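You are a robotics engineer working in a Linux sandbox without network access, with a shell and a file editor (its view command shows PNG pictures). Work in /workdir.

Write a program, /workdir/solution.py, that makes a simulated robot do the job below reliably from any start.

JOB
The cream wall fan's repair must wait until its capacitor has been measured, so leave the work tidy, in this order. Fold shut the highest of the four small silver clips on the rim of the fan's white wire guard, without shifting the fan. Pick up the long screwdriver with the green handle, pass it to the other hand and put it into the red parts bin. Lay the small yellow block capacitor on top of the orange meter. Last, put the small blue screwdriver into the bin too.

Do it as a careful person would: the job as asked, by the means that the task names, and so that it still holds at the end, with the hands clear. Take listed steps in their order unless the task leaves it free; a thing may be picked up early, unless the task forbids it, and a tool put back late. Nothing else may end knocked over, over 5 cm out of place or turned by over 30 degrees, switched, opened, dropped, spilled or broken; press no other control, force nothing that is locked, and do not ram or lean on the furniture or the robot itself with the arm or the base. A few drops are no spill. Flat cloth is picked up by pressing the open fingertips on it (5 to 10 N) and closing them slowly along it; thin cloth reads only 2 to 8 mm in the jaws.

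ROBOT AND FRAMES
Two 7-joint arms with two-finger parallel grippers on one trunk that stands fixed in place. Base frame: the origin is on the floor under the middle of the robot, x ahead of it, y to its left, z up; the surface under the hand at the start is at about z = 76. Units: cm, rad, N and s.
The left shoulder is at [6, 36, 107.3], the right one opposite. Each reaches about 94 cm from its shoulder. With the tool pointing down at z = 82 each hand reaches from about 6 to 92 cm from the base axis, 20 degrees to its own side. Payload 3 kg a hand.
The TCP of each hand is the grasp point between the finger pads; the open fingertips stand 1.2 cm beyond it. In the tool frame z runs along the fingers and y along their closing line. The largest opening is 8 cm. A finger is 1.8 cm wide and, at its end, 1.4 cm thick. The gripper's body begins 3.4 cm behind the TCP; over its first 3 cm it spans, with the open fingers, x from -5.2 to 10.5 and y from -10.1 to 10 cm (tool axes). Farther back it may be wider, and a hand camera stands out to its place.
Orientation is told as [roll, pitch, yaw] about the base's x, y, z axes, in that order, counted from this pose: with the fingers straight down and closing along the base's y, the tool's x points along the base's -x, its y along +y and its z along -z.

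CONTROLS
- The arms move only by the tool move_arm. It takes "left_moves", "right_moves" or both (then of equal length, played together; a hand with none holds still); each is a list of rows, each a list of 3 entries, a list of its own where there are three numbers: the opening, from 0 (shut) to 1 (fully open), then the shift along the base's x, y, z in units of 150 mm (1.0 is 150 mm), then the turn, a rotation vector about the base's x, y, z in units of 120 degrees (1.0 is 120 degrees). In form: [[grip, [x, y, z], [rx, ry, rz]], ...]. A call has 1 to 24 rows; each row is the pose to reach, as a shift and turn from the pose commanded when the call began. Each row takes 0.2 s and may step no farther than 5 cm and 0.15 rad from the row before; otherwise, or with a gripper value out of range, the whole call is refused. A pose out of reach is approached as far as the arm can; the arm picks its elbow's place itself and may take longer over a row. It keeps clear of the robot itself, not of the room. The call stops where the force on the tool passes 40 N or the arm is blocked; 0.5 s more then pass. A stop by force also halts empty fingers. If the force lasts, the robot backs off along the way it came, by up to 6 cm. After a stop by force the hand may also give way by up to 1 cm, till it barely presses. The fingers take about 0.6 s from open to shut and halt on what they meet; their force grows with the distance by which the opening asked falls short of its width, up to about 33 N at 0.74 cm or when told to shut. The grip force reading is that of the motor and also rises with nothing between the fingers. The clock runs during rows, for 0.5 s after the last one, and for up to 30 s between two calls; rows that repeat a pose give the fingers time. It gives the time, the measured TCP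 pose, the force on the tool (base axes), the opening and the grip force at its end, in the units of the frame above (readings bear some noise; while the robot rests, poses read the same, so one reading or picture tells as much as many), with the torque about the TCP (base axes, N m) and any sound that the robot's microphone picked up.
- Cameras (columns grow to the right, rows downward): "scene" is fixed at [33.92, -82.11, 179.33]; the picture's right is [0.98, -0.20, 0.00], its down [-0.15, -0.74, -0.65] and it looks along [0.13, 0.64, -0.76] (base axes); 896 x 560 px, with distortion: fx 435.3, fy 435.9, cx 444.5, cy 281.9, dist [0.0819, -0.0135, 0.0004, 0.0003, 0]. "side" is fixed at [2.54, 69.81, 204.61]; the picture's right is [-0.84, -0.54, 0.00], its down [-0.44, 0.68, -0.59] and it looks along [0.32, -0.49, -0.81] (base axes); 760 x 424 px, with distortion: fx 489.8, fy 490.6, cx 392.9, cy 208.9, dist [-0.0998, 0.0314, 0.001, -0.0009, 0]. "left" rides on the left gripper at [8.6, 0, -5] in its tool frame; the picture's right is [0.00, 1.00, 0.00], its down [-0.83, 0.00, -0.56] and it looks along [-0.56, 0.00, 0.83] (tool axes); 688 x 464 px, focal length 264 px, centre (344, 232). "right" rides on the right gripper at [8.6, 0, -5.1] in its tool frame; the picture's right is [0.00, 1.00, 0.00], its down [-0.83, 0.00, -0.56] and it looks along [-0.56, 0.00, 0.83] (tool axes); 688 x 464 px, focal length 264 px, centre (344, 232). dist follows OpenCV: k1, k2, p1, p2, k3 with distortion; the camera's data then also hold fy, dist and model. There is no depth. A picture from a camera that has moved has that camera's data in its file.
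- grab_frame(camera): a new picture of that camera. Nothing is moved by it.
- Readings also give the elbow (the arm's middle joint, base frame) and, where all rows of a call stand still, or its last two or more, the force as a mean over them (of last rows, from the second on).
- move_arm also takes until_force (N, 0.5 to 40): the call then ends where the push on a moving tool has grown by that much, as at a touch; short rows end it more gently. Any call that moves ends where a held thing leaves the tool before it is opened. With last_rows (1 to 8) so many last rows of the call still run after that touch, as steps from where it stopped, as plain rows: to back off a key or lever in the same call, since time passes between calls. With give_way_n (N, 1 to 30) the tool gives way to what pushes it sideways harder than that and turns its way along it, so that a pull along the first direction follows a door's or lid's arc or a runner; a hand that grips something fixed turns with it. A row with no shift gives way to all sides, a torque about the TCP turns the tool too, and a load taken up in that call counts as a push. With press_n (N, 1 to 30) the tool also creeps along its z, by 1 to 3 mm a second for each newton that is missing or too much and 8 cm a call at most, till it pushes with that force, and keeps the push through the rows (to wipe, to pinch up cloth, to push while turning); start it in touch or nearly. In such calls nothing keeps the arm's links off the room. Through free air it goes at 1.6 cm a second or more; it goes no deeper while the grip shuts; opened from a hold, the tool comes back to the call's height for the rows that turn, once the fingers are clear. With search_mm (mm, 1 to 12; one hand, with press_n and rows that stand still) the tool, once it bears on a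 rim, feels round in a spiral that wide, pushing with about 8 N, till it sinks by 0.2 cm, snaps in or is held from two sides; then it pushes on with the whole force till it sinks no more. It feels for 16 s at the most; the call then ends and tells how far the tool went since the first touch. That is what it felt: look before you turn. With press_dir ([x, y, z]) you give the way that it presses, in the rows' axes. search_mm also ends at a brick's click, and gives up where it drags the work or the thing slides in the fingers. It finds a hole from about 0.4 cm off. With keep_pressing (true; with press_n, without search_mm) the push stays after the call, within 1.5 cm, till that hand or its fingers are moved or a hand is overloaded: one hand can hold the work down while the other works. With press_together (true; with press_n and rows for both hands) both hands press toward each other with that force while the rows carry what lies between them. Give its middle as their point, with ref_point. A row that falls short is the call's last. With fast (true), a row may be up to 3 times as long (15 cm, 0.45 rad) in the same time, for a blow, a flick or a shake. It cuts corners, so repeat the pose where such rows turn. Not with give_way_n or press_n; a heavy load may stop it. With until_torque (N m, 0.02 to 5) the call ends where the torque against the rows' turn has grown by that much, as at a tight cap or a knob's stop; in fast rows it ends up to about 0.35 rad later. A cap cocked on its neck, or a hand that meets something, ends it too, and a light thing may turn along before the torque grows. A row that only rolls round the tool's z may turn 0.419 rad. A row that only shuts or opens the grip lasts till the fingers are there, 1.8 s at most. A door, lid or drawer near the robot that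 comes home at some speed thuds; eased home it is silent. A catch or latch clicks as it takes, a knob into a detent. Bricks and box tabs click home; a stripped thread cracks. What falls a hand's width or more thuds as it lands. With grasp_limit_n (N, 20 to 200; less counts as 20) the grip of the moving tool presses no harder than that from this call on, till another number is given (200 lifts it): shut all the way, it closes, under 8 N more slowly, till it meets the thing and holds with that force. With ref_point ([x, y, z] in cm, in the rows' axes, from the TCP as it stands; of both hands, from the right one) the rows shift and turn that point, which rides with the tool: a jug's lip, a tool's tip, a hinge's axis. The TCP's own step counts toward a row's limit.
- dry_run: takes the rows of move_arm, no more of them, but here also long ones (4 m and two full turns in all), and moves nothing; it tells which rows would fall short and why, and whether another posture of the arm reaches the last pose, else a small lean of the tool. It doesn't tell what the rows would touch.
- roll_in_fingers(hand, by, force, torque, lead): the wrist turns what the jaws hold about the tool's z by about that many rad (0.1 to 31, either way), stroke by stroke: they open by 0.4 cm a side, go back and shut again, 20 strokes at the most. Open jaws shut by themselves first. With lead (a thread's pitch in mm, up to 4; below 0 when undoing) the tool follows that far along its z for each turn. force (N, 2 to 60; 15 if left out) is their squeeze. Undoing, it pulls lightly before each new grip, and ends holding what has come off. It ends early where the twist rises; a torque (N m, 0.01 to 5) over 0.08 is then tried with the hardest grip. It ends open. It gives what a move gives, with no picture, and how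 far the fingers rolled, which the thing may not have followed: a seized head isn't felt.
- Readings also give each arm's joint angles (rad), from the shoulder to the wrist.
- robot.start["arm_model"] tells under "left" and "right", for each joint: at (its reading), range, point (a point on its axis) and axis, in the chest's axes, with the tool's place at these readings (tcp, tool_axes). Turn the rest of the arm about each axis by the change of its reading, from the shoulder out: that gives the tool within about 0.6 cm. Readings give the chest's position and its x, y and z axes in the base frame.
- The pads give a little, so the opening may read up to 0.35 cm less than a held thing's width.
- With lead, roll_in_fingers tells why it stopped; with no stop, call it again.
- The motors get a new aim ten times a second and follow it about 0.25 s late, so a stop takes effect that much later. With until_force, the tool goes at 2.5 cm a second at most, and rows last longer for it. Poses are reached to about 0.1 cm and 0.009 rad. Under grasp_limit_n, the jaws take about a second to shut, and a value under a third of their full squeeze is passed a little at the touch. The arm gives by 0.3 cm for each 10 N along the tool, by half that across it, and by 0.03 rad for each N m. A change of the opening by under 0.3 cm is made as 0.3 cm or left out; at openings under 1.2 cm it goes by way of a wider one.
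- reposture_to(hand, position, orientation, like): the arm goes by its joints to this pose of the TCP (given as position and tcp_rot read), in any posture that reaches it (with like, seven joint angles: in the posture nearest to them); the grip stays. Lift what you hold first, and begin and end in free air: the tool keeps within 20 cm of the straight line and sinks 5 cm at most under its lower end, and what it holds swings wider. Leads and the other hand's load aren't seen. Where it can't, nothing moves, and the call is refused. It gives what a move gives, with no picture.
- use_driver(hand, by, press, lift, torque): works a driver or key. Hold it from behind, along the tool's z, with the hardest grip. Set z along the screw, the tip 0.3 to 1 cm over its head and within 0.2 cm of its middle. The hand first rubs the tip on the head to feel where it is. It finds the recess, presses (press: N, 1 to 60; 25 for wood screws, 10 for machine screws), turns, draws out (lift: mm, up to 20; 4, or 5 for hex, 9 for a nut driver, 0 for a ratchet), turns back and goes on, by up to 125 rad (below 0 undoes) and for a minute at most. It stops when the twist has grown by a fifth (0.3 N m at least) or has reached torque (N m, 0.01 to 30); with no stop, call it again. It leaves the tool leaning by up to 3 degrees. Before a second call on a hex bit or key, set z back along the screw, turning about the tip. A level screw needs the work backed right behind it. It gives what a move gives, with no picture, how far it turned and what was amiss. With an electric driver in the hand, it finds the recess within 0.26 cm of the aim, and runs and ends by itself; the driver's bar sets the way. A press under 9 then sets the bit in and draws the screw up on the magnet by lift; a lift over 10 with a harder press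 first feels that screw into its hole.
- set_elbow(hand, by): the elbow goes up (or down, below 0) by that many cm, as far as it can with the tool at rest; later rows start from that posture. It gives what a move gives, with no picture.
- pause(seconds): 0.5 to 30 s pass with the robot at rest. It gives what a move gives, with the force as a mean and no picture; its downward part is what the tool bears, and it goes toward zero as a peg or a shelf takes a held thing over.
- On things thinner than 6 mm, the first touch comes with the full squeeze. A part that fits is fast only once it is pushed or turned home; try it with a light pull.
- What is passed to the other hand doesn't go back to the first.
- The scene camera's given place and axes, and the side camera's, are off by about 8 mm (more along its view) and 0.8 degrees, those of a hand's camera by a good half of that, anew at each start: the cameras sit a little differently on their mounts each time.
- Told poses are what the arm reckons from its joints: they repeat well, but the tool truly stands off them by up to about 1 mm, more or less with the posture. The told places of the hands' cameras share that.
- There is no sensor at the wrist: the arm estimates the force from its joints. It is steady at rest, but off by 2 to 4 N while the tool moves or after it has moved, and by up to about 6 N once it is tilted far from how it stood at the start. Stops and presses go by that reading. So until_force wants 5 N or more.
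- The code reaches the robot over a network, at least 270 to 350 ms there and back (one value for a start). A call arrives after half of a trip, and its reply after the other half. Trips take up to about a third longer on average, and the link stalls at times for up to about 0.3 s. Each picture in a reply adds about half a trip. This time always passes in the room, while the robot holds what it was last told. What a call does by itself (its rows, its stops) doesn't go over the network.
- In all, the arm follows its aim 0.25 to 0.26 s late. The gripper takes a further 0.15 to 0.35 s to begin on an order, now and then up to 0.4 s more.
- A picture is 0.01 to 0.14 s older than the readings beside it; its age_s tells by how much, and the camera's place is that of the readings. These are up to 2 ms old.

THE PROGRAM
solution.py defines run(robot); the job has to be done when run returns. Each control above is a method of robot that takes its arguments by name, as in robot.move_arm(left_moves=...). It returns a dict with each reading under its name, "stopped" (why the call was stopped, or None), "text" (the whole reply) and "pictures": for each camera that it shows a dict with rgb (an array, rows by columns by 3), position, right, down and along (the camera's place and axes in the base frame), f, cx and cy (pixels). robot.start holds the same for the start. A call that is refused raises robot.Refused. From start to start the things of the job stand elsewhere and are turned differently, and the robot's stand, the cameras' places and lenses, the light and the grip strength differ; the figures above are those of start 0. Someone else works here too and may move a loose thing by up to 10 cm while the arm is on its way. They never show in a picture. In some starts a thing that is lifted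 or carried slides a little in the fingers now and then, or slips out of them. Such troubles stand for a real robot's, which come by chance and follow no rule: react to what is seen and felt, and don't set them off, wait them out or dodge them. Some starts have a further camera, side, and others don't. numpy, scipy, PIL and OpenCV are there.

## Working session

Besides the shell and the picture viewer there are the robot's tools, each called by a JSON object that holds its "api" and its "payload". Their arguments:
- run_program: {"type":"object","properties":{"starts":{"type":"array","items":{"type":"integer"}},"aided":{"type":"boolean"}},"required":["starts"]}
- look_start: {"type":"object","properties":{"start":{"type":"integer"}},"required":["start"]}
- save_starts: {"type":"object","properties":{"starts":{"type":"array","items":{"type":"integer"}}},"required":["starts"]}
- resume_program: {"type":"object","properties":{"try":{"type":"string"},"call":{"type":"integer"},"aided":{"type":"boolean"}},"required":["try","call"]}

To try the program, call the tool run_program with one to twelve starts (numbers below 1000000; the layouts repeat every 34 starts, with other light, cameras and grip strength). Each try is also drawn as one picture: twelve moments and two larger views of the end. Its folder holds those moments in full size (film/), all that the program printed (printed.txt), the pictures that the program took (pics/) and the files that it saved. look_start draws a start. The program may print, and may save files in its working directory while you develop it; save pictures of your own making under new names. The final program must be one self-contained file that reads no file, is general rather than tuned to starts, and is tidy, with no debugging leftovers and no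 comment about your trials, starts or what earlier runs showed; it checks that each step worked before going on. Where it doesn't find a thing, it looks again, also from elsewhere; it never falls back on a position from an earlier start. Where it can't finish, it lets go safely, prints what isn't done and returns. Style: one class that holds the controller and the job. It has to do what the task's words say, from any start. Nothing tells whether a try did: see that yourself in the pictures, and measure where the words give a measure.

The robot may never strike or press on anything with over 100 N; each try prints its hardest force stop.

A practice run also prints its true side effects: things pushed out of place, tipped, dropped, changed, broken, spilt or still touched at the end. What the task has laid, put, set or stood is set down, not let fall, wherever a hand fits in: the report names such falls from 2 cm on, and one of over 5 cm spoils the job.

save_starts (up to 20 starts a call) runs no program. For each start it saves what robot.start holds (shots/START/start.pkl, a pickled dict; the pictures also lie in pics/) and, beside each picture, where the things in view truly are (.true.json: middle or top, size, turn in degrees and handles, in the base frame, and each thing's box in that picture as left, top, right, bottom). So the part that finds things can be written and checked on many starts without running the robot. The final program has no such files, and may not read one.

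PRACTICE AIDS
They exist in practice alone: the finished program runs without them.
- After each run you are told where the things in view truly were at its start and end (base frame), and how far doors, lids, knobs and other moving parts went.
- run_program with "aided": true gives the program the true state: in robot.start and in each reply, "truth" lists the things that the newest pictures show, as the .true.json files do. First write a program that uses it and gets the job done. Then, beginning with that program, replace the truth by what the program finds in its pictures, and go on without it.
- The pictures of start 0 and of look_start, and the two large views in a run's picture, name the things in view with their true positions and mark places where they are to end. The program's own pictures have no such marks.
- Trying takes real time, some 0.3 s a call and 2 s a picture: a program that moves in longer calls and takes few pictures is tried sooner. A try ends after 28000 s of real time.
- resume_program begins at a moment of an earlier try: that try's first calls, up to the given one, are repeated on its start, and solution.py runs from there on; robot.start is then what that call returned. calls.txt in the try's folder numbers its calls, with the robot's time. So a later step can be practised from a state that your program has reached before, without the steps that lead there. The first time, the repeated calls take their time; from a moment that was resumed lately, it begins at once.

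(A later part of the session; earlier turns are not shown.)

```bash
cd /workdir && cat src/motion.py src/cam.py src/vis.py
```

```text
    # ---- motion

    def command(self, control, **arguments):
        """Call a control, keep its readings and notice a load that has left the fingers."""
        self.state = getattr(self.robot, control)(**arguments)
        self.clicked |= "click" in self.state["text"]
        for hand, load in list(self.held.items()):
            if self.state[hand + "_grip_width"] < 0.4 * load.width:
                self.forget_load(hand)
                raise RuntimeError(f"the {load.name} left the {hand} hand")

    def forget_load(self, hand):
        """From now on, expect the load under where the hand had it."""
        load, (p, rot) = self.held.pop(hand), self.pose(hand)
        origin, heading = p + rot @ load.origin, rot @ load.axes[:, 0]
        self.places[load.name] = np.array([*origin[:2], BENCH, np.degrees(np.arctan2(heading[1], heading[0]))])

    def follow(self, hand, points, rots, **limits):
        """Move through closely spaced poses. Tells whether the hand got to the last one."""
        for first in range(0, len(points), MOST_ROWS):
            rows, (here, axes) = slice(first, first + MOST_ROWS), self.pose(hand)
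            shifts = (points[rows] - here) / 15
            twists = Rotation.from_matrix(rots[rows] @ axes.T).as_rotvec() / np.radians(120)
            moves = [[self.opening[hand] / 8, *row] for row in zip(shifts.tolist(), twists.tolist())]
            self.command("move_arm", **{hand + "_moves": moves}, **limits)
            if self.state["stopped"] or not self.is_at(hand, points[rows][-1], rots[rows][-1]):
                return False
        return True

    def is_at(self, hand, p, rot):
        here, axes = self.pose(hand)
        return np.linalg.norm(here - p) < 0.8 and Rotation.from_matrix(rot @ axes.T).magnitude() < 0.04

    def glide(self, hand, p, rot=None, step=2.5, **limits):
        """Move in a straight line. Tells whether the hand got there."""
        here, axes = self.pose(hand)
        twist = np.zeros(3) if rot is None else Rotation.from_matrix(rot @ axes.T).as_rotvec()
        count = 1 + int(max(np.linalg.norm(p - here) / step, np.linalg.norm(twist) / 0.1))
        shares = np.arange(1, count + 1)[:, None] / count
        return self.follow(hand, here + shares * (p - here), Rotation.from_rotvec(shares * twist).as_matrix() @ axes,
                           **limits)

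    def shift(self, hand, by, **manner):
        return self.glide(hand, self.pose(hand)[0] + by, **manner)

    def grip(self, hand, opening):
        """Set the fingers' opening and return the width that they stop at."""
        self.opening[hand] = opening
        self.command("move_arm", **{hand + "_moves": [[opening / 8, [0, 0, 0], [0, 0, 0]]] * 2})
        return self.state[hand + "_grip_width"]

    def swing(self, hand, way):
        """Move quickly by the joints: in one arc where that is roomy and fairly straight, or else half by half."""
        arc = np.linspace(way[0], way[-1], len(way))
        tcp, tool, _, _ = self.chain(hand, arc)
        bulge = np.linalg.norm(tcp - np.linspace(tcp[0], tcp[-1], len(way)), axis=1).max()
        on_arc, on_way = [self.room(hand, postures, self.opening[hand]).min() for postures in (arc, way)]
        if bulge < 18 and on_arc > min(4, on_way - 0.5):
            with suppress(self.robot.Refused):
                self.command("reposture_to", hand=hand, position=tcp[-1].tolist(), like=way[-1].tolist(),
                             orientation=Rotation.from_matrix(tool[-1] @ TOOL_DOWN).as_euler("xyz").tolist())
                return not self.state["stopped"]
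        half = len(way) // 2
        return len(way) > 2 and self.swing(hand, way[:half + 1]) and self.swing(hand, way[half:])

    def carry(self, hand, way):
        """Move slowly along the poses that some postures give, and see to it that the arm ends in the last one."""
        tcp, tool, _, _ = self.chain(hand, way)
        turns = Rotation.from_matrix(tool[1:] @ tool[:-1].transpose(0, 2, 1)).magnitude()
        rows = np.append(0, np.cumsum(np.hypot(np.linalg.norm(np.diff(tcp, axis=0), axis=1) / 2.5, turns / 0.1) + 0.01))
        ticks = np.linspace(0, rows[-1], 2 + int(rows[-1]))[1:]
        points, rots, _, _ = self.chain(hand, np.column_stack([np.interp(ticks, rows, angles) for angles in way.T]))
        if self.follow(hand, points, rots) and np.abs(self.joints(hand) - way[-1]).max() < 0.6:
            return True
        return self.swing(hand, np.linspace(self.joints(hand)[0], way[-1], len(way)))

    def ways(self, hand, p, rot, q):
        """Ways to above a pose, as postures, from low to high: straight lines, and arcs of the joints."""
        here, axes = self.pose(hand)
        for level in BENCH + np.arange(8 if hand in self.held else 14, 60, 3):
            ends = np.maximum([here, p], (-np.inf, -np.inf, level))
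            angles, strain = self.solve(hand, ends, np.array([axes, rot]), np.vstack([self.joints(hand), q]))
            if np.isfinite(strain).all():
                arc = np.linspace(*angles, 17)
                line, strain = self.solve(hand, np.linspace(*ends, 17), self.chain(hand, arc)[1], arc)
                if np.isfinite(strain).all() and np.abs(np.diff(line, axis=0)).max() < 0.5:
                    yield line
                yield arc

    def route(self, hand, p, rot, q):
        """The first way with ample room, or else the roomiest one that touches nothing."""
        least, best = min(0.0, self.room(hand, self.joints(hand), self.opening[hand])[0] - 0.3), None
        for way in self.ways(hand, p, rot, q):
            room = self.room(hand, way[1:-1], self.opening[hand]).min()
            if room > 3:
                return way
            if room > least:
                least, best = room + 0.5, way
        return best

    def travel(self, hand, p, rot, q):
        """Go to a pose, over what stands about. A load is carried slowly and no higher than need be."""
        way = self.route(hand, p, rot, q)
        if way is not None:
            rise = self.chain(hand, way[:1])[0][0, 2] - self.pose(hand)[0][2]
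            if rise > 0.5:
                self.shift(hand, rise * UP)
            if (self.carry if hand in self.held else self.swing)(hand, way):
                if np.linalg.norm(self.pose(hand)[0] - p) > 0.3:
                    self.glide(hand, p, rot)
        if not self.is_at(hand, p, rot):
            self.refused[hand].append(q)
            raise RuntimeError(f"the {hand} arm found no way")

    def go_to(self, hand, p, rot):
        q, strain = self.solve(hand, np.array([p]), np.array([rot]))
        if not np.isfinite(strain[0]):
            raise RuntimeError(f"a pose is out of the {hand} arm's reach")
        self.travel(hand, p, rot, q[0])

    def park(self, hand):
        p = PARKING * (1, SIDE[hand], 1)
        if np.linalg.norm(self.pose(hand)[0] - p) > 2:
            self.travel(hand, p, TOOL_DOWN, self.parked[hand][0])

    def lower(self, hand, p, rot):
        """Let a load down, slowly near the pose where it should touch. Tells whether it did touch."""
        touched = not (self.glide(hand, p + 0.8 * UP, rot, step=0.6, until_force=9)
                       and self.glide(hand, p - 1.2 * UP, rot, step=0.15, until_force=7))
        if touched:
            self.shift(hand, 0.1 * UP)
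        return touched

    def release(self, hand, way_out):
        """Open the fingers a little and draw the hand back."""
        width = self.held[hand].width
        self.forget_load(hand)
        self.grip(hand, min(8.0, width + 1.6))
        self.shift(hand, 0.3 * way_out, step=1.0)
        self.shift(hand, 0.7 * way_out)

    # ---- the hand cameras

    def snap(self, hand):
        """Take a picture. Its clear pixels are those beside the fingers, whose grey gives the camera's tint."""
        picture = self.robot.grab_frame(camera=hand)["pictures"][hand]
        axes = np.column_stack([picture[key] for key in ("right", "down", "along")])
        view = SimpleNamespace(hand=hand, rgb=cv2.GaussianBlur(np.float32(picture["rgb"]), (0, 0), 0.7),
                               origin=np.array(picture["position"]), axes=Rotation.from_matrix(axes).as_matrix(),
                               focal=picture["f"], centre=np.array([picture["cx"], picture["cy"]]))
        p, rot = self.pose(hand)
        fingers = finger_hulls(self.state[hand + "_grip_width"]) @ rot.T + p
        view.clear = draw(view.rgb.shape[:2], self.project(view, fingers)) == 0
        greys = view.rgb[~view.clear]
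        greys = greys[(greys.min(1) > 0.65 * greys.max(1)) & (greys.min(1) > 60) & (greys.max(1) < 245)]
        if len(greys) > 200:
            self.tints[hand].append(np.median(greys / greys[:, 1:2], axis=0))
        return view

    def camera(self, view):
        """Where the camera truly was and how it was turned."""
        shift, twist = self.mount[view.hand].reshape(2, 3)
        return view.origin + view.axes @ shift, view.axes @ cv2.Rodrigues(twist)[0]

    def project(self, view, points):
        origin, axes = self.camera(view)
        local = (points - origin) @ axes
        return view.centre + view.focal * local[..., :2] / np.maximum(local[..., 2:], 0.5)

    def cast(self, view, pixels, height):
        """The points at a height that some pixels show."""
        origin, axes = self.camera(view)
        rays = (pixels - view.centre) / view.focal @ axes[:, :2].T + axes[:, 2]
        return origin + rays * (height - origin[2]) / np.minimum(rays[..., 2:], -0.01)

    def sample(self, view, image, points):
        """An image's values where points show in it, and zero outside of it."""
        pixels = np.float32(self.project(view, points))
        return cv2.remap(np.float32(image), pixels[..., 0], pixels[..., 1], cv2.INTER_LINEAR)

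    def match_grain(self, views, middle, reach):
        """Pairs of pixels that show the same spot of the bench, as (view, view, pixel, pixel)."""
        cell, half = 0.08, 14
        ticks = np.arange(-22, 22, cell)
        grid = middle + ticks[:, None] * X + ticks[:, None, None] * Y
        flats, seen = [], []
        for view in views:
            flat = self.sample(view, np.log(view.rgb.sum(2) + 10), grid)
            flats.append(cv2.GaussianBlur(flat, (0, 0), 0.7) - cv2.GaussianBlur(flat, (0, 0), 6))
            seen.append(cv2.erode(np.uint8(self.sample(view, view.clear, grid)), np.ones((41, 41)), borderValue=0))
        pairs = []
        for a, b in combinations(range(len(views)), 2):
            corners = cv2.goodFeaturesToTrack(flats[a], 150, 0.001, half, mask=seen[a] & seen[b], blockSize=7)
            for u, v in [] if corners is None else corners[:, 0]:
                fits = cv2.matchTemplate(cv2.getRectSubPix(flats[b], (2 * (half + reach) + 1,) * 2, (u, v)),
                                         cv2.getRectSubPix(flats[a], (2 * half + 1,) * 2, (u, v)),
                                         cv2.TM_CCOEFF_NORMED)
                _, best, _, (i, j) = cv2.minMaxLoc(fits)
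                if best > 0.75 and 0 < min(i, j) and max(i, j) < 2 * reach:
                    low, high = fits[[j, j - 1], [i - 1, i]], fits[[j, j + 1], [i + 1, i]]
                    shift = np.array([i, j]) - reach + (low - high) / (2 * (low + high - 2 * best) - 1e-9)
                    spot = grid[int(v), int(u)]
                    pairs.append([a, b, *self.project(views[a], spot),
                                  *self.project(views[b], spot + cell * np.append(shift, 0))])
        return np.reshape(pairs, (-1, 6))

    def pad_corners(self, views):
        """The corners where the dark pads meet the pale fingers: their places in the last view, and their pixels."""
        view, (p, rot) = views[-1], self.pose(views[-1].hand)
        shade = np.log(np.mean([each.rgb for each in views], (0, 3)) + 15)
        edges = np.linspace(0.15, 1, 10)[:, None, None] * [(0, 0, 1.3), (0, -0.75, -0.85)]
        paler = np.array([(0, 0.04, 0), (0, 0.03, -0.026)])
        shifts = np.array([(0, y, z) for y, z in product(np.arange(-1.6, 1.6, 0.025), repeat=2)])
        corners, pixels = [], []
        for side in (-1, 1):
            corner, axes = PAD_CORNER + self.state[view.hand + "_grip_width"] / 2 * Y, (rot * (1, side, 1)).T
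            pale, dark = [self.sample(view, shade, (corner + shifts[:, None] + line.reshape(-1, 3)) @ axes + p)
                          for line in (edges + paler, edges - paler)]
            contrast = np.maximum((pale - dark).reshape(len(shifts), -1, 2).mean(1), 0).prod(1)
            corners.append(corner @ axes + p)
            pixels.append(self.project(view, corners[-1] + shifts[contrast.argmax()] @ axes))
        return np.array(corners), np.array(pixels)

    def calibrate(self, hand, views, middle):
        """Find how the camera sits on the hand, from the bench's grain and the fingers."""
        def mismatch(mount):
            self.mount[hand] = mount
            gaps = np.zeros((len(pairs), 3))
            for (index, view), (end, sign) in product(enumerate(views), enumerate((1, -1))):
                rows = pairs[:, end] == index
                gaps[rows] += sign * self.cast(view, pairs[rows, 2 + 2 * end:4 + 2 * end], BENCH)
            pads = np.tile(0.04 * (self.project(views[-1], corners) - pixels).ravel(), 40)
            return np.concatenate([gaps[:, :2].ravel(), pads, mount * [0.03, 0.03, 0.03, 2, 2, 2]])

        for reach in (18, 5):
            pairs = self.match_grain(views, middle, reach)
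            corners, pixels = self.pad_corners(views)
            self.mount[hand] = least_squares(mismatch, self.mount[hand], loss="cauchy", f_scale=0.06).x

    # ---- finding things in pictures

    def tinge(self, name, views):
        """Give each view weights from -1 to 1: how surely each pixel has a thing's colour."""
        for view in views:
            rgb = np.float32(view.rgb / np.median(self.tints[view.hand], axis=0)) + 6
            top = rgb.max(2)
            weights = np.clip(np.min(COLOURS[name](*(rgb / top[..., None]).transpose(2, 0, 1), top), 0), -1, 1)
            glare = view.rgb.min(2) > 225
            view.weights = np.where(glare, np.maximum(weights, 0), weights) * view.clear

    def cover(self, views, hulls):
        """The sum of the weights that some bodies would cover."""
        total = 0.0
        for view in views:
            canvas = draw(view.clear.shape, self.project(view, hulls))
            u, v, width, height = cv2.boundingRect(canvas)
            total += np.sum(canvas[v:v + height, u:u + width] * view.weights[v:v + height, u:u + width]) / 255
        return total

    def likeness(self, view, hulls):
        """From 0 to 1: how well a view shows the colour on some bodies and not round them, if it shows them."""
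        pixels = self.project(view, hulls)
        canvas = draw(view.clear.shape, pixels)
        whole = cv2.contourArea(cv2.convexHull(np.float32(pixels.reshape(-1, 2))))
        inside = (canvas > 127) & view.clear
        around = halo(canvas, 0.12 * np.sqrt(inside.sum())) & view.clear
        if inside.sum() < 30 or around.sum() < 30:
            return 0.0
        contrast = (view.weights[inside] > 0).mean() - (view.weights[around] > 0).mean()
        return max(0.0, contrast) * min(1.0, inside.sum() / min(0.5 * whole, 6000))

    def shaft_shows(self, name, view, place):
        """From 0 to 1: how clearly a thin line runs where a screwdriver's shaft would be."""
        along = np.linspace(HANDLES[name][-1][0] + 0.8, SOLIDS[name][1] - 0.5, 12)
        lines = along[:, None] * X + np.arange(-0.9, 1, 0.15)[:, None, None] * Y + SOLIDS[name][5] / 2 * UP
        shades = self.sample(view, np.log(view.rgb[..., 2] + 15), placed(place, lines))
        left, right = shades[5:8] - shades[1:4], shades[5:8] - shades[9:12]
        ridge = np.minimum(np.abs(left), np.abs(right)) * (left * right > 0) * shades.all(0)
        return np.tanh(5 * ridge).mean(1).max()

    def guesses(self, name, views):
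        """The places where a thing's outline, as seen from above, best fits its colour in the views."""
        hulls = coloured_hulls(name)
        size = np.abs(hulls[..., :2]).max()
        cell = np.clip(size / 25, 0.2, 0.8)
        grid = np.arange(10, 130, cell)[:, None] * X + np.arange(-90, 110, cell)[:, None, None] * Y
        level = (BENCH + np.median(hulls[..., 2])) * UP
        evidence = sum(self.sample(view, np.maximum(view.weights, 0), grid + level) for view in views)
        half, yaws, fits = int(1.5 * size / cell) + 2, range(0, 360, 12), []
        for yaw in yaws:
            stamp = draw((2 * half + 1,) * 2, (hulls @ turn(UP, yaw).T)[..., :2] / cell + half)
            band = halo(stamp, 0.2 * np.sqrt(np.count_nonzero(stamp)))
            fits.append(cv2.filter2D(evidence, -1, stamp / stamp.sum() - band / band.sum()))
        best, turns, found = np.max(fits, 0), np.argmax(fits, 0), []
        least = max(0.15, 0.3 * best.max())
        while len(found) < 4 and best.max() > least:
            row, column = np.unravel_index(best.argmax(), best.shape)
            found.append(np.array([*grid[row, column, :2], BENCH, yaws[turns[row, column]]]))
            cv2.circle(best, (int(column), int(row)), int(size / cell), 0, -1)
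        return found

    def fit(self, name, views, guess):
        """The place near a guess where a thing best covers its colour, and how well it shows there."""
        hulls = coloured_hulls(name)
        size = np.abs(hulls[..., :2]).max()

        def place_of(values):
            return np.insert(values, 2, guess[2])

        shows = np.array([self.likeness(view, placed(guess, hulls)) for view in views])
        best = [views[k] for k in np.argsort(-shows)[:5] if shows[k] >= 0.6 * shows.max()]
        values = guess[[0, 1, 3]]
        for step in (0.3 + 0.08 * size, 0.4):
            values = descend(lambda v: -self.cover(best, placed(place_of(v), hulls)), values,
                             (step, step, np.degrees(step / size)))
        place = place_of(values)
        shows = [self.likeness(view, placed(place, hulls))
                 + (0.15 * self.shaft_shows(name, view, place) - 0.08 if name in HANDLES else 0) for view in best]
        return place, np.mean(shows) + 0.03 * (len(best) - 1)

    def locate(self, name, views):
        """Where some views show a thing, or None. Places far out in the pictures count for less."""
        self.tinge(name, views)
        last, middle = self.places.get(name), coloured_hulls(name).mean((0, 1)) * (1, 1, 0)

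        def fits_round(guess):
            spot = placed(guess, middle)
            spot[2] = BENCH + (FLOORS[self.support(spot)] if name in GOALS else 0)
            yaws = guess[3] + np.array(LOOKALIKE_TURNS.get(name, [0]))
            return [self.fit(name, views, np.append(spot - turn(UP, yaw) @ middle, yaw)) for yaw in yaws]

        fits = [] if last is None else fits_round(last)
        if not any(score > 0.8 and self.apart(name, place, last) < 3 for place, score in fits):
            fits += [fit for guess in self.guesses(name, views) for fit in fits_round(guess)]
        centre = np.mean([self.cast(view, view.centre, BENCH) for view in views], axis=0)
        doubt = 0.01 / np.sqrt(len(views))
        merits = [score * (score > 0.45) - doubt * np.linalg.norm(place[:3] - centre) for place, score in fits]
        return fits[np.argmax(merits)][0] if max(merits, default=0) > 0.25 else None

    def update(self, name, views):
        """Take a thing's place from some views. Tells whether they show it."""
        place = self.locate(name, views)
        if place is not None:
            self.places[name] = place
        return place is not None

    def middle(self, name):
        """The point under the middle of a thing's coloured parts."""
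        return placed(self.places[name], coloured_hulls(name).mean((0, 1)) * (1, 1, 0))

    def support(self, point):
        """What a thing at a point would lie on."""
        for name in ("bin", "meter"):
            if name in self.places:
                local = (point - self.places[name][:3]) @ turn(UP, self.places[name][3])
                if (np.abs(local[:2]) < SOLIDS[name][1:4:2]).all():
                    return name
        return "bench"

    @staticmethod
    def apart(name, place, other):
        """How far a thing's coloured parts move from one place to another."""
        hulls = coloured_hulls(name)
        return np.abs(placed(place, hulls) - placed(other, hulls))[..., :2].max()

    def fit_rim(self, views, place):
        """The fan's exact place, from both edges of its guard's rim, and how clearly these show."""
        spokes = np.array([turn(FAN_AXIS, angle) @ CLIP_RADIAL for angle in np.linspace(-100, 100, 120)])
        rim = RIM_CENTRE + RIM_RADIUS * spokes
        probes = []
        for view in views:
            rays = rim - (self.camera(view)[0] - place[:3]) @ turn(UP, place[3])
            rays /= np.linalg.norm(rays, axis=1, keepdims=True)
            across = np.cross(rays, np.cross(FAN_AXIS, spokes))
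            across /= np.linalg.norm(across, axis=1, keepdims=True)
            in_front = np.sum(rays * spokes, axis=1) < np.where(rays @ FAN_AXIS > -0.15, -0.3, 1)
            probes.append((view, np.log(view.rgb[..., 2] + 15) * view.clear, in_front,
                           np.vstack([rim + offset * across - CLIP_HINGE for offset in (-0.34, -0.1, 0.34, 0.1)])))

        def clarity(poses):
            total = np.zeros(len(poses))
            turns = Rotation.from_rotvec(np.outer(poses[:, 3], UP), degrees=True).as_matrix()
            for view, shade, in_front, points in probes:
                shades = self.sample(view, shade, points @ turns.transpose(0, 2, 1) + poses[:, None, :3])
                shades = shades.reshape(len(poses), 2, 2, -1)
                steps = np.tanh(3 * (shades[:, :, 1] - shades[:, :, 0])) * (shades > 2.7).all(2) * in_front
                edges = steps.reshape(len(poses), 2, -1, 6).mean(3)
                total += (np.abs(edges.sum(1)) + edges.sum(1) / 2 + np.abs(edges).min(1)).mean(1) / len(views)
            return total

        shifts = [(x, y, 0, 0) for x, y in product(np.arange(-4.5, 4.6, 0.3), repeat=2)]
        grids = [np.append(placed(place, CLIP_HINGE), place[3] + spin) + shifts for spin in range(-8, 9, 2)]
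        starts = [grid[clarity(grid).argmax()] for grid in grids]
        ends = np.array([descend(lambda pose: -clarity(pose[None])[0], start, (0.2, 0.2, 0, 1)) for start in starts])
        best = ends[clarity(ends).argmax()]
        return np.append(placed(best, -CLIP_HINGE), best[3]), clarity(best[None])[0]

    def check_load(self, hand, *other_cameras):
        """See how a load lies in the fingers, where it can slide and swivel. Tells whether it lies as before."""
        load, (p, rot) = self.held[hand], self.pose(hand)
        views = [self.snap(camera) for camera in (hand, *other_cameras)]
        views[0].clear[:] = True
        self.tinge(load.name, views)
        hulls = coloured_hulls(load.name) @ load.axes.T + load.origin
        area = 1 + sum(np.count_nonzero(draw(view.clear.shape, self.project(view, hulls @ rot.T + p)))
                       for view in views)

        def cost(change):
            swivel, slide = turn(Y, change[1]), change * (1, 0, 1)
            unlikely = 0.01 * np.linalg.norm(change * (1, 0.1, 1)) + 0.02 * (slide @ swivel @ load.axes[:, 2]) ** 2
            return unlikely - self.cover(views, (hulls @ swivel.T + slide) @ rot.T + p) / area

        change = min((descend(cost, angle * Y, (0.5, 6, 0.5)) for angle in range(-60, 61, 20)), key=cost)
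        load.axes = turn(Y, change[1]) @ load.axes
        load.origin = turn(Y, change[1]) @ load.origin + change * (1, 0, 1)
        return np.linalg.norm(change * (1, 0.1, 1)) < 0.6
```

```bash
cd /workdir && cat src/dev.py src/inj2.py src/inj.py sm.sh lg.sh mi.sh ed.py t35.py; ls runs | tail -30
```

```text
import pickle, sys, traceback, time
NAMES={'green screwdriver':'green','odds bin':'bin','old capacitor':'capacitor','capacitor meter':'meter','small blue screwdriver':'blue','new black capacitor':'spare'}
def _place(k,t):
    if k=='fan': return np.array([t['pivot'][0]+12.53,t['pivot'][1]-6.55,76,30.27])
    p=np.array([*t['centre'][:2],t['foot_top_z'][0],t['yaw']])
    if k in('capacitor','spare'): p[:3]=placed(p,[-0.33,0,0])
    return p
class Dev(Job):
    def __init__(s,robot):
        super().__init__(robot); s.n=0; s.tr={}; s.note(robot.start); s.log=open('log.txt','w',buffering=1)
        class Spy:
            Refused=robot.Refused
            def __getattr__(_,k): return getattr(robot,k)
            def grab_frame(_,camera): s.last_reply=robot.grab_frame(camera=camera); return s.last_reply
        s.robot=Spy()
    def say(s,*a): print(*a,file=s.log)
    def note(s,r):
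        out={}
        for t in r.get('truth') or []:
            k='fan' if t['name']=='upper loop-side guard clip' else NAMES.get(t['name'],t['name'])
            out[k]=t
        s.tr.update(out); return out
    def where(s):
        f=sys._getframe(2); tags=[]
        while f and f.f_code.co_name!='run':
            if f.f_code.co_name not in('<listcomp>','attempt','follow','command','bring','<genexpr>'): tags.append(f.f_code.co_name)
            f=f.f_back
        return '.'.join(reversed(tags))
    def snap(s,hand):
        v=super().snap(hand); now=s.note(s.last_reply); tag=s.where()
        p=dict(s.last_reply['pictures'][hand]); rgb=p.pop('rgb')
        held={h:dict(vars(l)) for h,l in s.held.items()}
        pickle.dump(dict(hand=hand,tag=tag,pic=p,png=cv2.imencode('.png',rgb[...,::-1])[1],truth=now,alltruth=dict(s.tr),held=held,
            poses={h:s.pose(h) for h in SIDE},widths={h:s.state[h+'_grip_width'] for h in SIDE},joints={h:s.joints(h) for h in SIDE},places=dict(s.places),mount=dict(s.mount),tints={h:list(t) for h,t in s.tints.items()}),open(f'v{s.n:03d}.pkl','wb'))
        s.say(f'  [pic {s.n} {hand} {tag}]'); s.n+=1
        return v
    def command(s,control,**a):
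        h=a.get('hand') or ('left' if 'left_moves' in a else 'right')
        try: super().command(control,**a)
        except s.robot.Refused as e: s.say('REFUSED',control,h,str(e)[:200],a.get('position')); raise
        finally:
            st=s.state
            extra=[l[-60:] for l in st['text'].split('\n') if 'heard' in l or 'reach' in l]
            s.say(f"  {st['clock']:.0f} {s.where()} {h[0]} {np.round(st[h+'_position'],1).tolist()} F{np.round(st[h+'_wrist_force'],0).astype(int).tolist()} w{st[h+'_grip_width']} q{np.round(st[h+'_joint angles'],1).tolist()}",(st['stopped'] or '')[:70],*extra)
    def err(s,name,p):
        if name not in s.tr or p is None: return ''
        t=_place(name,s.tr[name]); per=180 if name in('capacitor','spare') else 360
        e=np.array([*(p-t)[:3],(p[3]-t[3]+per/2)%per-per/2])
        return 'err '+str(e.round(2).tolist())+(' BIG' if np.abs(e*[1,1,0,0.12]).max()>0.6 else '')
    def locate(s,name,views):
        s.fits=[]; p=super().locate(name,views)
        s.say('LOC',name,None if p is None else p.round(1).tolist(),s.err(name,p),[(round(float(c),2),*q[[0,1,3]].round().astype(int).tolist()) for q,c in sorted(s.fits,key=lambda f:-f[1])[:3]]); return p
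    def fit(s,name,views,guess):
        p,c=super().fit(name,views,guess); s.fits.append((p,c))
        if sys._getframe(1).f_code.co_name=='still_there': s.say('STILL',name,'score %.2f apart %.2f'%(c,s.apart(name,p,guess)),s.err(name,guess))
        return p,c
    def fit_rim(s,views,place):
        p,c=super().fit_rim(views,place); e=''
        if 'fan' in s.tr: e=((placed(p,CLIP_HINGE)-s.tr['fan']['pivot'])@turn(UP,30.27)@np.c_[FAN_AXIS,CLIP_RADIAL,np.cross(FAN_AXIS,CLIP_RADIAL)]).round(2)
        s.say('RIM',p.round(2),'clarity %.2f'%c,e); return p,c
    def calibrate(s,hand,*a):
        super().calibrate(hand,*a); s.say('CAL',hand,s.mount[hand][:3].round(2),np.degrees(s.mount[hand][3:]).round(2),np.median(s.tints[hand],0).round(2))
    def check_load(s,hand,*o):
        l=s.held[hand]; o0,a0=l.origin.copy(),l.axes.copy(); r=super().check_load(hand,*o); M=l.axes@a0.T; p,R=s.pose(hand); e=''
        if l.name in s.tr: e=((np.array(s.tr[l.name]['centre'])-p)@R-l.origin-l.axes@[0,0,SOLIDS[l.name][5]/2]).round(1)
        s.say('LOAD',r,(l.origin-M@o0).round(1),round(np.degrees(np.arctan2(M[0,2],M[0,0]))),e); return r
    def attempt(s,title,action,*a,**k):
        s.say('STEP',title); return super().attempt(title,action,*a,**k)
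def run(robot):
    import builtins
    j=Dev(robot)
    def pr(*a,**k):
        builtins.print(*a,**k)
        if 'file' not in k: builtins.print('PRINT',*a,file=j.log)
    globals()['print']=pr
    j.run()

class Inj(Dev):
    left=3
    def follow(s,hand,points,rots,**k):
        l=s.held.get(hand)
        if l and l.name=='green' and s.passed and s.left and 'put.travel.carry' in s.where()+'.carry' and 'put' in s.where():
            mid=points+rots@(l.origin+l.axes@[-4,0,1.25]); b=s.places['bin']; loc=(mid-b[:3])@turn(UP,b[3])
            edge=np.abs(loc[:,:2])-[7.5,11.75]; e=edge.max(1); rows=np.flatnonzero((e<3)&(e>-4))
            if len(rows):
                n=np.random.default_rng().choice(rows)+1; s.left-=1
                super().follow(hand,points[:n],rots[:n]); d=rots[n-1]@l.axes[:,0]@turn(UP,b[3])
                print('inject at',loc[n-1].round(1),'heading',round(np.degrees(np.arctan2(d[1],d[0]))))
                s.grip(hand,1.5); s.grip(hand,0)
        return super().follow(hand,points,rots,**k)
    def shut_clip(s): pass
    def bring(s,name):
        if name!='capacitor': super().bring(name)
Dev0,Dev=Dev,Inj

class Inj(Dev):
    MODES='@MODES@'
    def __init__(s,robot):
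        super().__init__(robot); s.rng=np.random.default_rng(int(abs(sum(robot.start['left_position'])*1000+sum(robot.start['right_position'])*77))); s.done=set()
    def once(s,m):
        if m in s.MODES and m not in s.done: s.done.add(m); print('inject',m); return True
    def drop(s,hand):
        s.robot.move_arm(**{hand+'_moves':[[0.6,[0,0,0],[0,0,0]]]*3}); s.grip(hand,0)
    def carry(s,hand,way):
        n=s.held[hand].name
        m={'green':'A' if s.passed else 'B','capacitor':'D','blue':'F'}[n]
        if s.once(m):
            k=s.rng.integers(3,12) if m!='B' else s.rng.integers(8,16)
            super().carry(hand,way[:k+1]); s.drop(hand)
        return super().carry(hand,way)
    def plan_grasp(s,name,way,hand):
        g=super().plan_grasp(name,way,hand); s.say('PLAN',name,way,hand,g and round(g.cost,1)); return g
    def pick(s,name):
        if name in('blue','capacitor') and s.once({'blue':'N','capacitor':'M'}[name]):
            s.nudge(name,max(SIDE,key=lambda hand: SIDE[hand]*s.places[name][1])); raise RuntimeError('nudged')
        return super().pick(name)
    def put(s,hand):
        n=s.held[hand].name
        if s.once({'green':'G','capacitor':'H','blue':'I'}[n]):
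            a=s.rng.uniform(0,6.28); s.places[GOALS[n]]=s.places[GOALS[n]]+np.array([np.cos(a),np.sin(a),0,0])*s.rng.uniform(3,9)+[0,0,0,s.rng.uniform(-20,20)]
        return super().put(hand)
def run(robot):
    import builtins
    j=Inj(robot)
    def pr(*a,**k):
        builtins.print(*a,**k)
        if 'file' not in k: builtins.print('PRINT',*a,file=j.log)
    globals()['print']=pr
    j.run()
#!/bin/bash
# summary of dev logs of one run number
for r in runs/$1_start*; do echo "== $(basename $r) $(grep -m1 '^LOC fan' $r/log.txt | sed 's/.*err//; s/BIG//' | cut -c1-30) $(grep '^RIM' $r/log.txt | sed 's/.*clarity//' | tr '\n' ' ') sweeps:$(grep -c 'shut_clip.glide' $r/log.txt)"
grep -E "^(PRINT T|PRINT N|REFUSED)|BIG|^LOC.*None|blocked|passes|40 N|thud|close_on.shift" $r/log.txt | grep -v "^LOC fan" | cut -c1-${2:-130} | uniq | head -${3:-14}; done
#!/bin/bash
# short log
grep -E "^(LOC|STILL|RIM|CAL|LOAD|STEP|PRINT|REFUSED)|heard|force|block" runs/$1/log.txt | cut -c1-${2:-190}
#!/bin/bash
cd /workdir; ./mk.sh head geom motion cam vis steps dev inj; sed -i "s/@MODES@/$1/" solution.py
def edit(f,pairs):
    f=f if '/' in f or f.endswith('.py') else f'/workdir/src/{f}.py'
    s=open(f).read()
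    for a,b in pairs:
        assert a in s,a
        s=s.replace(a,b)
    open(f,'w').write(s)
def between(f,a,b,new):
    f=f'/workdir/src/{f}.py'; s=open(f).read(); i=s.index(a); j=s.index(b,i) if b else len(s)
    open(f,'w').write(s[:i]+new+s[j:])
from t33 import *
import sys
NAMES={'green screwdriver':'green','odds bin':'bin','old capacitor':'capacitor','capacitor meter':'meter','small blue screwdriver':'blue','new black capacitor':'spare','upper loop-side guard clip':'fan'}
def layout(s):
    j=mkjob()
    for h in SIDE: j.state[h+'_joint angles']=j.parked[h][0]
    T=truth(s); j.places={NAMES[k]:tplace(NAMES[k],t) for k,t in T.items() if k in NAMES}
    j.places.setdefault('fan',np.array([95,30,76,30.]))
    return j
if __name__=='__main__':
  for s in range(34):
    j=layout(s); out=[]
    for name in ('green','capacitor','blue'):
        if name not in j.places: out.append('-'); continue
        gs=[j.plan_grasp(name,name,h) for h in SIDE]
        out.append([None if g is None else round(float(g.cost),1) for g in gs])
        if name=='green': del j.places['green']
    print(s,out,j.places['meter'].round().tolist(),j.places['bin'].round().tolist())
034_start76
034_start79
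034_start81
034_start85
034_start86
034_start89
034_start90
034_start91
034_start94
034_start95
035_start102
035_start103
035_start104
035_start105
035_start107
035_start114
035_start116
035_start118
035_start121
035_start131
035_start132
035_start135
036_start1
036_start11
036_start13
036_start17
036_start2
036_start23
036_start26
036_start5
```

```bash
cd /workdir && cat t33.py; for r in runs/035_start*; do echo "== $r $(grep -m1 '^RIM' $r/log.txt | cut -c1-40) $(grep -m1 '^LOC green' $r/log.txt | cut -c1-40) $(grep -m1 '^LOC bin' $r/log.txt | cut -c1-40)"; grep -E "hand_over.(travel|grip)" $r/log.txt | grep -v park | cut -c1-150 | head -6; done
```

```text
from vo import *
import json
def truth(s):
    T={}
    for f in glob.glob(f'shots/{s}/pics/*.true.json'):
        d=json.load(open(f)); d=d if isinstance(d,list) else d.get('things',d)
        for t in d: T[t['name']]=t
    return T
if __name__=='__main__':
  j=mkjob(); print(j.parked)
  for h in SIDE: j.state[h+'_joint angles']=j.parked[h][0]
  sph=np.hstack(j.arm_spheres('right',j.parked['right']))[0]; print(sph.round(0))
  for s in range(34):
    t=truth(s)['odds bin']; j.places={'bin':tplace('bin',t),'fan':np.array([100,40,76,30.])}
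    l=hold('green','shaft'); j.held={'left':l}; opts=j.put_poses(l)
    rise=(BENCH+12.5+3.3-j.underside('left',opts[0].p,opts[0].rot))*UP
    out=[]
    for o in opts:
        r=[]
        for p in (o.p,o.p+rise):
            q,c=j.solve('left',p[None],o.rot[None]); f,g,_=j.arm_spheres('left',q)
            pts=np.vstack([finger_points(2).reshape(-1,3),box_points(SOLIDS['green'],4)@l.axes.T+l.origin])@o.rot.T+p
            D=[np.linalg.norm(a[:,None]-sph,axis=-1)-k for a,k in((f[0],12.5),(g[0],12.5),(pts,6.5))]
            r.append([round(float(d.min()),1) for d in D]+[round(float(c[0]),1)])
        out.append(r)
    if min(min(min(x[:3]) for x in r) for r in out)<5: print(s,j.places['bin'].round(),out)
== runs/035_start102 RIM [91.53 15.81 76.   30.35] clarity 1. LOC green [83.3, -30.1, 76.0, 11.5]  [(1 LOC bin [35.4, -24.1, 76.0, 270.5]  [(1.
  170 hand_over.travel.shift.glide r [77.4, -31.5, 90.0] F[2, -1, -2] w2.35 q[-0.4, 0.6, 0.4, 1.9, -0.5, 0.2, -2.9] 
  175 hand_over.travel.carry r [72.7, -29.2, 90.0] F[2, 0, -1] w2.35 q[0.0, 0.6, 0.1, 1.7, 0.1, 0.8, -1.1] 
  181 hand_over.travel.carry r [67.5, -27.1, 90.0] F[3, -3, 0] w2.35 q[0.1, 0.6, -0.2, 1.6, 0.6, 1.4, 0.9] 
  184 hand_over.travel.carry r [65.0, -26.0, 90.0] F[3, -2, 0] w2.35 q[0.1, 0.7, -0.2, 1.6, 0.9, 1.6, 1.7] 
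  185 hand_over.travel.glide r [65.0, -25.9, 86.2] F[3, -1, 2] w2.35 q[0.1, 0.7, -0.2, 1.6, 0.9, 1.5, 1.7] 
  188 hand_over.travel.swing.swing l [48.0, 35.6, 107.8] F[-1, 0, 0] w0.0 q[-0.2, -0.6, 0.0, 2.7, 1.0, 0.8, -0.7] 
== runs/035_start103 RIM [96.49 30.79 76.   30.3 ] clarity 1. LOC green [88.4, -15.2, 76.0, 11.3]  [(1 LOC bin [43.9, -10.6, 76.0, 344.9]  [(1.
  168 hand_over.travel.shift.glide r [82.6, -16.3, 93.0] F[1, 0, -2] w2.35 q[0.1, 0.7, 0.2, 1.6, -0.4, 0.4, -2.8] 
  174 hand_over.travel.carry r [78.4, -16.8, 93.1] F[0, 0, -2] w2.35 q[0.3, 0.7, -0.1, 1.5, 0.2, 0.7, -0.9] 
  179 hand_over.travel.carry r [74.0, -17.5, 92.9] F[0, 1, -1] w2.35 q[0.4, 0.7, -0.3, 1.5, 0.8, 1.1, 1.0] 
  182 hand_over.travel.carry r [72.5, -17.6, 93.0] F[-2, 0, -2] w2.35 q[0.4, 0.6, -0.4, 1.6, 1.0, 1.2, 1.6] 
  183 hand_over.travel.glide r [72.6, -17.8, 90.5] F[0, 0, -1] w2.35 q[0.4, 0.7, -0.3, 1.6, 1.0, 1.2, 1.6] 
  186 hand_over.travel.swing.swing l [50.8, 39.9, 108.5] F[1, 0, -2] w0.0 q[-0.4, -0.4, -0.0, 2.6, 1.2, 1.1, -1.2] 
== runs/035_start104 RIM [96.5  30.87 76.   30.52] clarity 1. LOC green [88.0, -15.1, 76.0, 371.3]  [( LOC bin [38.5, -18.2, 76.0, 285.8]  [(1.
  168 hand_over.travel.shift.glide r [82.5, -16.5, 93.0] F[-2, -1, -2] w2.35 q[0.0, 0.7, 0.2, 1.6, -0.4, 0.3, -2.8] 
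  173 hand_over.travel.carry r [36.3, 10.4, 93.0] F[0, -2, -3] w2.35 q[2.0, 0.4, -1.1, 2.4, -1.0, -0.2, -1.2] 
  173 hand_over.travel.carry.swing r [36.3, 10.4, 93.0] F[0, -2, -3] w2.35 q[2.0, 0.4, -1.1, 2.4, -1.0, -0.2, -1.2] 
  175 hand_over.travel.carry.swing.swing r [34.9, 9.6, 89.4] F[0, -1, -3] w2.35 q[1.4, 0.3, -0.6, 2.4, -1.3, -0.0, -1.0] 
  177 hand_over.travel.carry.swing.swing r [36.4, 10.4, 93.0] F[-4, -2, -4] w2.35 q[0.9, 0.2, 0.0, 2.3, -1.6, 0.1, -0.8] 
  178 hand_over.travel.glide r [36.4, 10.4, 90.7] F[-2, -3, -2] w2.35 q[0.9, 0.2, 0.0, 2.3, -1.8, 0.1, -0.6] 
== runs/035_start105 RIM [91.54 25.85 76.   30.61] clarity 1. LOC green [83.2, -20.3, 76.0, 371.2]  [( LOC bin [38.9, -17.1, 76.0, 27.4]  [(1.0
  171 hand_over.travel.shift.glide r [77.5, -21.4, 90.0] F[-2, 0, -1] w2.36 q[-0.0, 0.6, 0.2, 1.8, -0.4, 0.2, -2.8] 
  177 hand_over.travel.carry r [72.6, -23.1, 90.0] F[0, 1, 1] w2.36 q[0.3, 0.6, -0.2, 1.7, 0.2, 0.9, -1.0] 
  183 hand_over.travel.carry r [67.3, -25.1, 90.0] F[-1, 1, 0] w2.36 q[0.3, 0.7, -0.4, 1.6, 0.8, 1.4, 0.9] 
  185 hand_over.travel.carry r [65.1, -25.7, 90.1] F[0, -1, 0] w2.36 q[0.3, 0.7, -0.4, 1.6, 1.0, 1.6, 1.7] 
  187 hand_over.travel.glide r [65.1, -25.9, 86.1] F[1, 0, 0] w2.36 q[0.3, 0.8, -0.4, 1.6, 1.0, 1.6, 1.6] 
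  189 hand_over.travel.swing.swing l [48.0, 35.4, 107.8] F[0, 2, 0] w0.0 q[-0.2, -0.6, 0.0, 2.7, 1.0, 0.8, -0.7] 
== runs/035_start107 RIM [101.5   25.76  76.    30.03] clarit LOC green [93.1, -20.4, 76.0, 371.1]  [( LOC bin [42.9, -18.0, 76.0, 27.4]  [(1.0
  177 hand_over.travel.shift.glide r [87.5, -21.4, 90.0] F[2, -1, 2] w2.37 q[-0.0, 0.9, 0.2, 1.3, -0.4, 0.4, -3.0] 
  183 hand_over.travel.carry r [78.6, -23.2, 90.0] F[0, -2, 2] w2.37 q[0.2, 0.8, -0.1, 1.4, 0.2, 1.0, -1.0] 
  188 hand_over.travel.carry r [69.1, -25.2, 90.0] F[-2, 0, 3] w2.37 q[0.3, 0.7, -0.3, 1.5, 0.7, 1.5, 0.9] 
  191 hand_over.travel.carry r [65.3, -25.9, 89.9] F[-1, -1, 4] w2.37 q[0.2, 0.7, -0.4, 1.6, 0.9, 1.6, 1.7] 
  192 hand_over.travel.glide r [65.1, -26.0, 86.3] F[0, -2, 4] w2.37 q[0.2, 0.8, -0.3, 1.6, 0.9, 1.6, 1.7] 
  195 hand_over.travel.swing.swing l [47.9, 35.5, 107.8] F[-1, -1, -1] w0.0 q[-0.2, -0.6, -0.0, 2.7, 1.0, 0.8, -0.7] 
== runs/035_start114 RIM [91.54 25.77 76.   30.35] clarity 1. LOC green [83.1, -20.4, 76.0, 11.0]  [(1 LOC bin [39.1, -14.5, 76.0, 274.1]  [(1.
  168 hand_over.travel.shift.glide r [77.4, -21.3, 90.0] F[0, -2, -3] w2.35 q[0.0, 0.6, 0.2, 1.9, -0.4, 0.2, -2.8] 
  174 hand_over.travel.carry r [72.6, -23.2, 90.0] F[-1, 0, -3] w2.35 q[0.3, 0.6, -0.2, 1.7, 0.2, 0.9, -1.0] 
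  179 hand_over.travel.carry r [67.3, -25.1, 90.0] F[0, 2, -4] w2.35 q[0.3, 0.7, -0.4, 1.6, 0.8, 1.4, 0.9] 
  182 hand_over.travel.carry r [65.1, -25.9, 90.0] F[2, 1, -3] w2.35 q[0.3, 0.7, -0.4, 1.6, 0.9, 1.6, 1.7] 
  183 hand_over.travel.glide r [65.2, -26.0, 86.2] F[0, 0, -3] w2.35 q[0.2, 0.8, -0.4, 1.6, 1.0, 1.6, 1.7] 
  186 hand_over.travel.swing.swing l [48.0, 35.6, 107.7] F[1, 1, -1] w0.0 q[-0.2, -0.5, -0.0, 2.7, 1.0, 0.8, -0.7] 
== runs/035_start116 RIM [96.59 30.82 76.   30.64] clarity 1. LOC green [88.3, -15.3, 76.0, 11.2]  [(1 LOC bin [44.1, -17.8, 76.0, 271.9]  [(1.
  174 hand_over.travel.shift.glide r [82.6, -16.5, 90.0] F[1, 1, 0] w2.37 q[0.1, 0.8, 0.2, 1.6, -0.4, 0.3, -2.8] 
  180 hand_over.travel.carry r [36.4, 10.4, 90.7] F[1, 0, 0] w2.37 q[2.0, 0.5, -1.1, 2.5, -0.9, -0.3, -1.3] 
  180 hand_over.travel.carry.swing r [36.4, 10.4, 90.7] F[1, 0, 0] w2.37 q[2.0, 0.5, -1.1, 2.5, -0.9, -0.3, -1.3] 
  183 hand_over.travel.carry.swing.swing r [33.8, 9.2, 85.9] F[0, 0, -1] w2.37 q[1.4, 0.4, -0.6, 2.4, -1.4, -0.1, -0.9] 
  185 hand_over.travel.carry.swing.swing r [36.4, 10.4, 90.6] F[0, -1, -1] w2.37 q[0.9, 0.2, 0.0, 2.3, -1.8, 0.1, -0.6] 
  188 hand_over.travel.swing l [52.9, 21.1, 92.9] F[6, -2, -3] w0.0 q[-0.1, 0.4, 0.0, 2.1, 1.0, 1.6, -0.8] 
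== runs/035_start118 RIM [91.56 30.92 76.   30.72] clarity 1. LOC green [83.2, -15.1, 76.0, 11.3]  [(1 LOC bin [29.5, -1.1, 76.0, 180.3]  [(1.0
  174 hand_over.travel.shift.glide r [77.6, -16.4, 90.0] F[0, 1, -1] w2.35 q[0.1, 0.6, 0.1, 1.8, -0.5, 0.2, -2.7] 
  179 hand_over.travel.carry r [72.7, -20.4, 90.0] F[1, 0, 0] w2.35 q[0.4, 0.6, -0.2, 1.7, 0.2, 0.9, -0.9] 
  185 hand_over.travel.carry r [67.3, -24.3, 90.0] F[2, 0, -2] w2.35 q[0.3, 0.7, -0.4, 1.6, 0.8, 1.4, 1.0] 
  188 hand_over.travel.carry r [65.1, -25.8, 90.0] F[1, 0, -2] w2.35 q[0.3, 0.7, -0.4, 1.6, 1.0, 1.6, 1.7] 
  189 hand_over.travel.glide r [65.1, -26.0, 86.1] F[0, -2, 0] w2.35 q[0.3, 0.8, -0.4, 1.6, 1.0, 1.6, 1.6] 
  192 hand_over.travel.swing.swing l [47.9, 35.6, 107.8] F[0, -1, -2] w0.0 q[-0.2, -0.6, 0.0, 2.7, 1.0, 0.8, -0.7] 
== runs/035_start121 RIM [91.54 25.96 76.   30.66] clarity 1. LOC green [83.2, -20.3, 76.0, 371.1]  [( LOC bin [37.1, -15.3, 76.0, -0.1]  [(1.0
  173 hand_over.travel.shift.glide r [77.6, -21.4, 90.0] F[-1, 0, 1] w2.36 q[-0.0, 0.6, 0.2, 1.9, -0.4, 0.2, -2.8] 
  179 hand_over.travel.carry r [72.7, -23.2, 90.0] F[-2, 0, 0] w2.36 q[0.3, 0.6, -0.2, 1.7, 0.2, 0.8, -1.0] 
  185 hand_over.travel.carry r [67.2, -25.2, 89.9] F[2, -1, 3] w2.36 q[0.3, 0.7, -0.4, 1.6, 0.7, 1.4, 0.9] 
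  188 hand_over.travel.carry r [65.1, -25.8, 90.1] F[0, -2, 2] w2.36 q[0.3, 0.7, -0.4, 1.6, 1.0, 1.6, 1.7] 
  189 hand_over.travel.glide r [65.1, -26.0, 86.1] F[0, -3, 2] w2.36 q[0.3, 0.8, -0.4, 1.6, 1.0, 1.6, 1.6] 
  192 hand_over.travel.swing.swing l [48.0, 35.6, 107.7] F[1, -2, -3] w0.0 q[-0.2, -0.5, -0.0, 2.7, 1.0, 0.8, -0.7] 
== runs/035_start131 RIM [106.55  30.85  76.    30.5 ] clarit LOC green [98.3, -15.3, 76.0, 10.9]  [(1 LOC bin [54.1, -17.5, 76.0, 268.9]  [(1.
  177 hand_over.travel.shift.glide r [90.6, -16.8, 92.9] F[1, 0, -1] w2.34 q[0.1, 1.0, 0.2, 1.1, -0.3, 0.6, -3.0] 
  182 hand_over.travel.carry r [50.4, 10.1, 93.0] F[-1, -1, 0] w2.34 q[1.0, 0.4, -0.3, 2.2, -0.5, -0.1, -2.0] 
  183 hand_over.travel.glide r [50.6, 10.1, 90.6] F[-1, 0, 0] w2.34 q[1.0, 0.4, -0.3, 2.2, -0.5, -0.2, -1.9] 
  186 hand_over.travel.swing l [69.0, 20.9, 92.9] F[0, 4, 0] w0.0 q[-0.1, 0.9, 0.0, 1.4, 1.0, 1.7, -0.6] 
  189 hand_over.grip l [68.9, 21.0, 92.9] F[0, 2, 0] w4.99 q[-0.1, 0.9, 0.0, 1.4, 1.0, 1.7, -0.6] 
  197 hand_over.grip l [65.2, 13.4, 90.4] F[-1, 1, -3] w0.47 q[-0.0, 0.8, 0.1, 1.6, 1.1, 1.6, -0.6] 
== runs/035_start132 RIM [91.52 20.77 76.   30.44] clarity 1. LOC green [83.2, -25.1, 76.0, 11.7]  [(1 LOC bin [33.8, -15.9, 76.0, 378.1]  [(1.
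  172 hand_over.travel.shift.glide r [77.6, -26.6, 90.0] F[0, 1, 0] w2.36 q[-0.2, 0.6, 0.3, 1.9, -0.5, 0.2, -2.9] 
  178 hand_over.travel.carry r [72.7, -26.3, 90.0] F[0, 0, 0] w2.36 q[0.1, 0.6, -0.0, 1.7, 0.1, 0.9, -1.0] 
  184 hand_over.travel.carry r [67.4, -26.1, 90.0] F[0, -1, -1] w2.36 q[0.2, 0.7, -0.2, 1.6, 0.7, 1.4, 1.0] 
  186 hand_over.travel.carry r [65.2, -25.9, 90.0] F[0, -1, -2] w2.36 q[0.2, 0.7, -0.3, 1.6, 0.9, 1.6, 1.7] 
  188 hand_over.travel.glide r [65.2, -25.9, 86.4] F[0, 0, 0] w2.36 q[0.2, 0.8, -0.3, 1.6, 0.9, 1.5, 1.7] 
  191 hand_over.travel.swing.swing l [47.9, 35.5, 107.7] F[-1, 1, 0] w0.0 q[-0.2, -0.5, -0.0, 2.7, 1.0, 0.8, -0.7] 
== runs/035_start135 RIM [106.46  30.88  76.    30.65] clarit LOC green [98.0, -15.1, 76.0, 11.5]  [(1 LOC bin [46.4, -6.8, 76.0, 528.3]  [(1.0
  176 hand_over.travel.shift.glide r [91.4, -16.7, 95.9] F[-1, 0, -1] w2.35 q[0.1, 1.0, 0.2, 1.2, -0.4, 0.4, -2.9] 
  182 hand_over.travel.carry r [83.5, -17.4, 96.1] F[-3, 0, -2] w2.35 q[0.3, 0.7, -0.1, 1.4, 0.3, 0.7, -1.0] 
  187 hand_over.travel.carry r [75.3, -18.4, 96.0] F[1, 1, -2] w2.35 q[0.3, 0.6, -0.2, 1.6, 0.8, 1.1, 0.9] 
  190 hand_over.travel.carry r [72.3, -18.6, 96.1] F[2, 2, -1] w2.35 q[0.3, 0.6, -0.2, 1.7, 1.1, 1.2, 1.6] 
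  192 hand_over.travel.glide r [72.3, -18.7, 90.6] F[0, 2, -1] w2.35 q[0.3, 0.6, -0.2, 1.7, 1.1, 1.1, 1.5] 
  195 hand_over.travel.swing.swing l [50.9, 40.0, 108.4] F[-3, 0, -4] w0.0 q[-0.4, -0.4, -0.0, 2.6, 1.2, 1.1, -1.2] 
```

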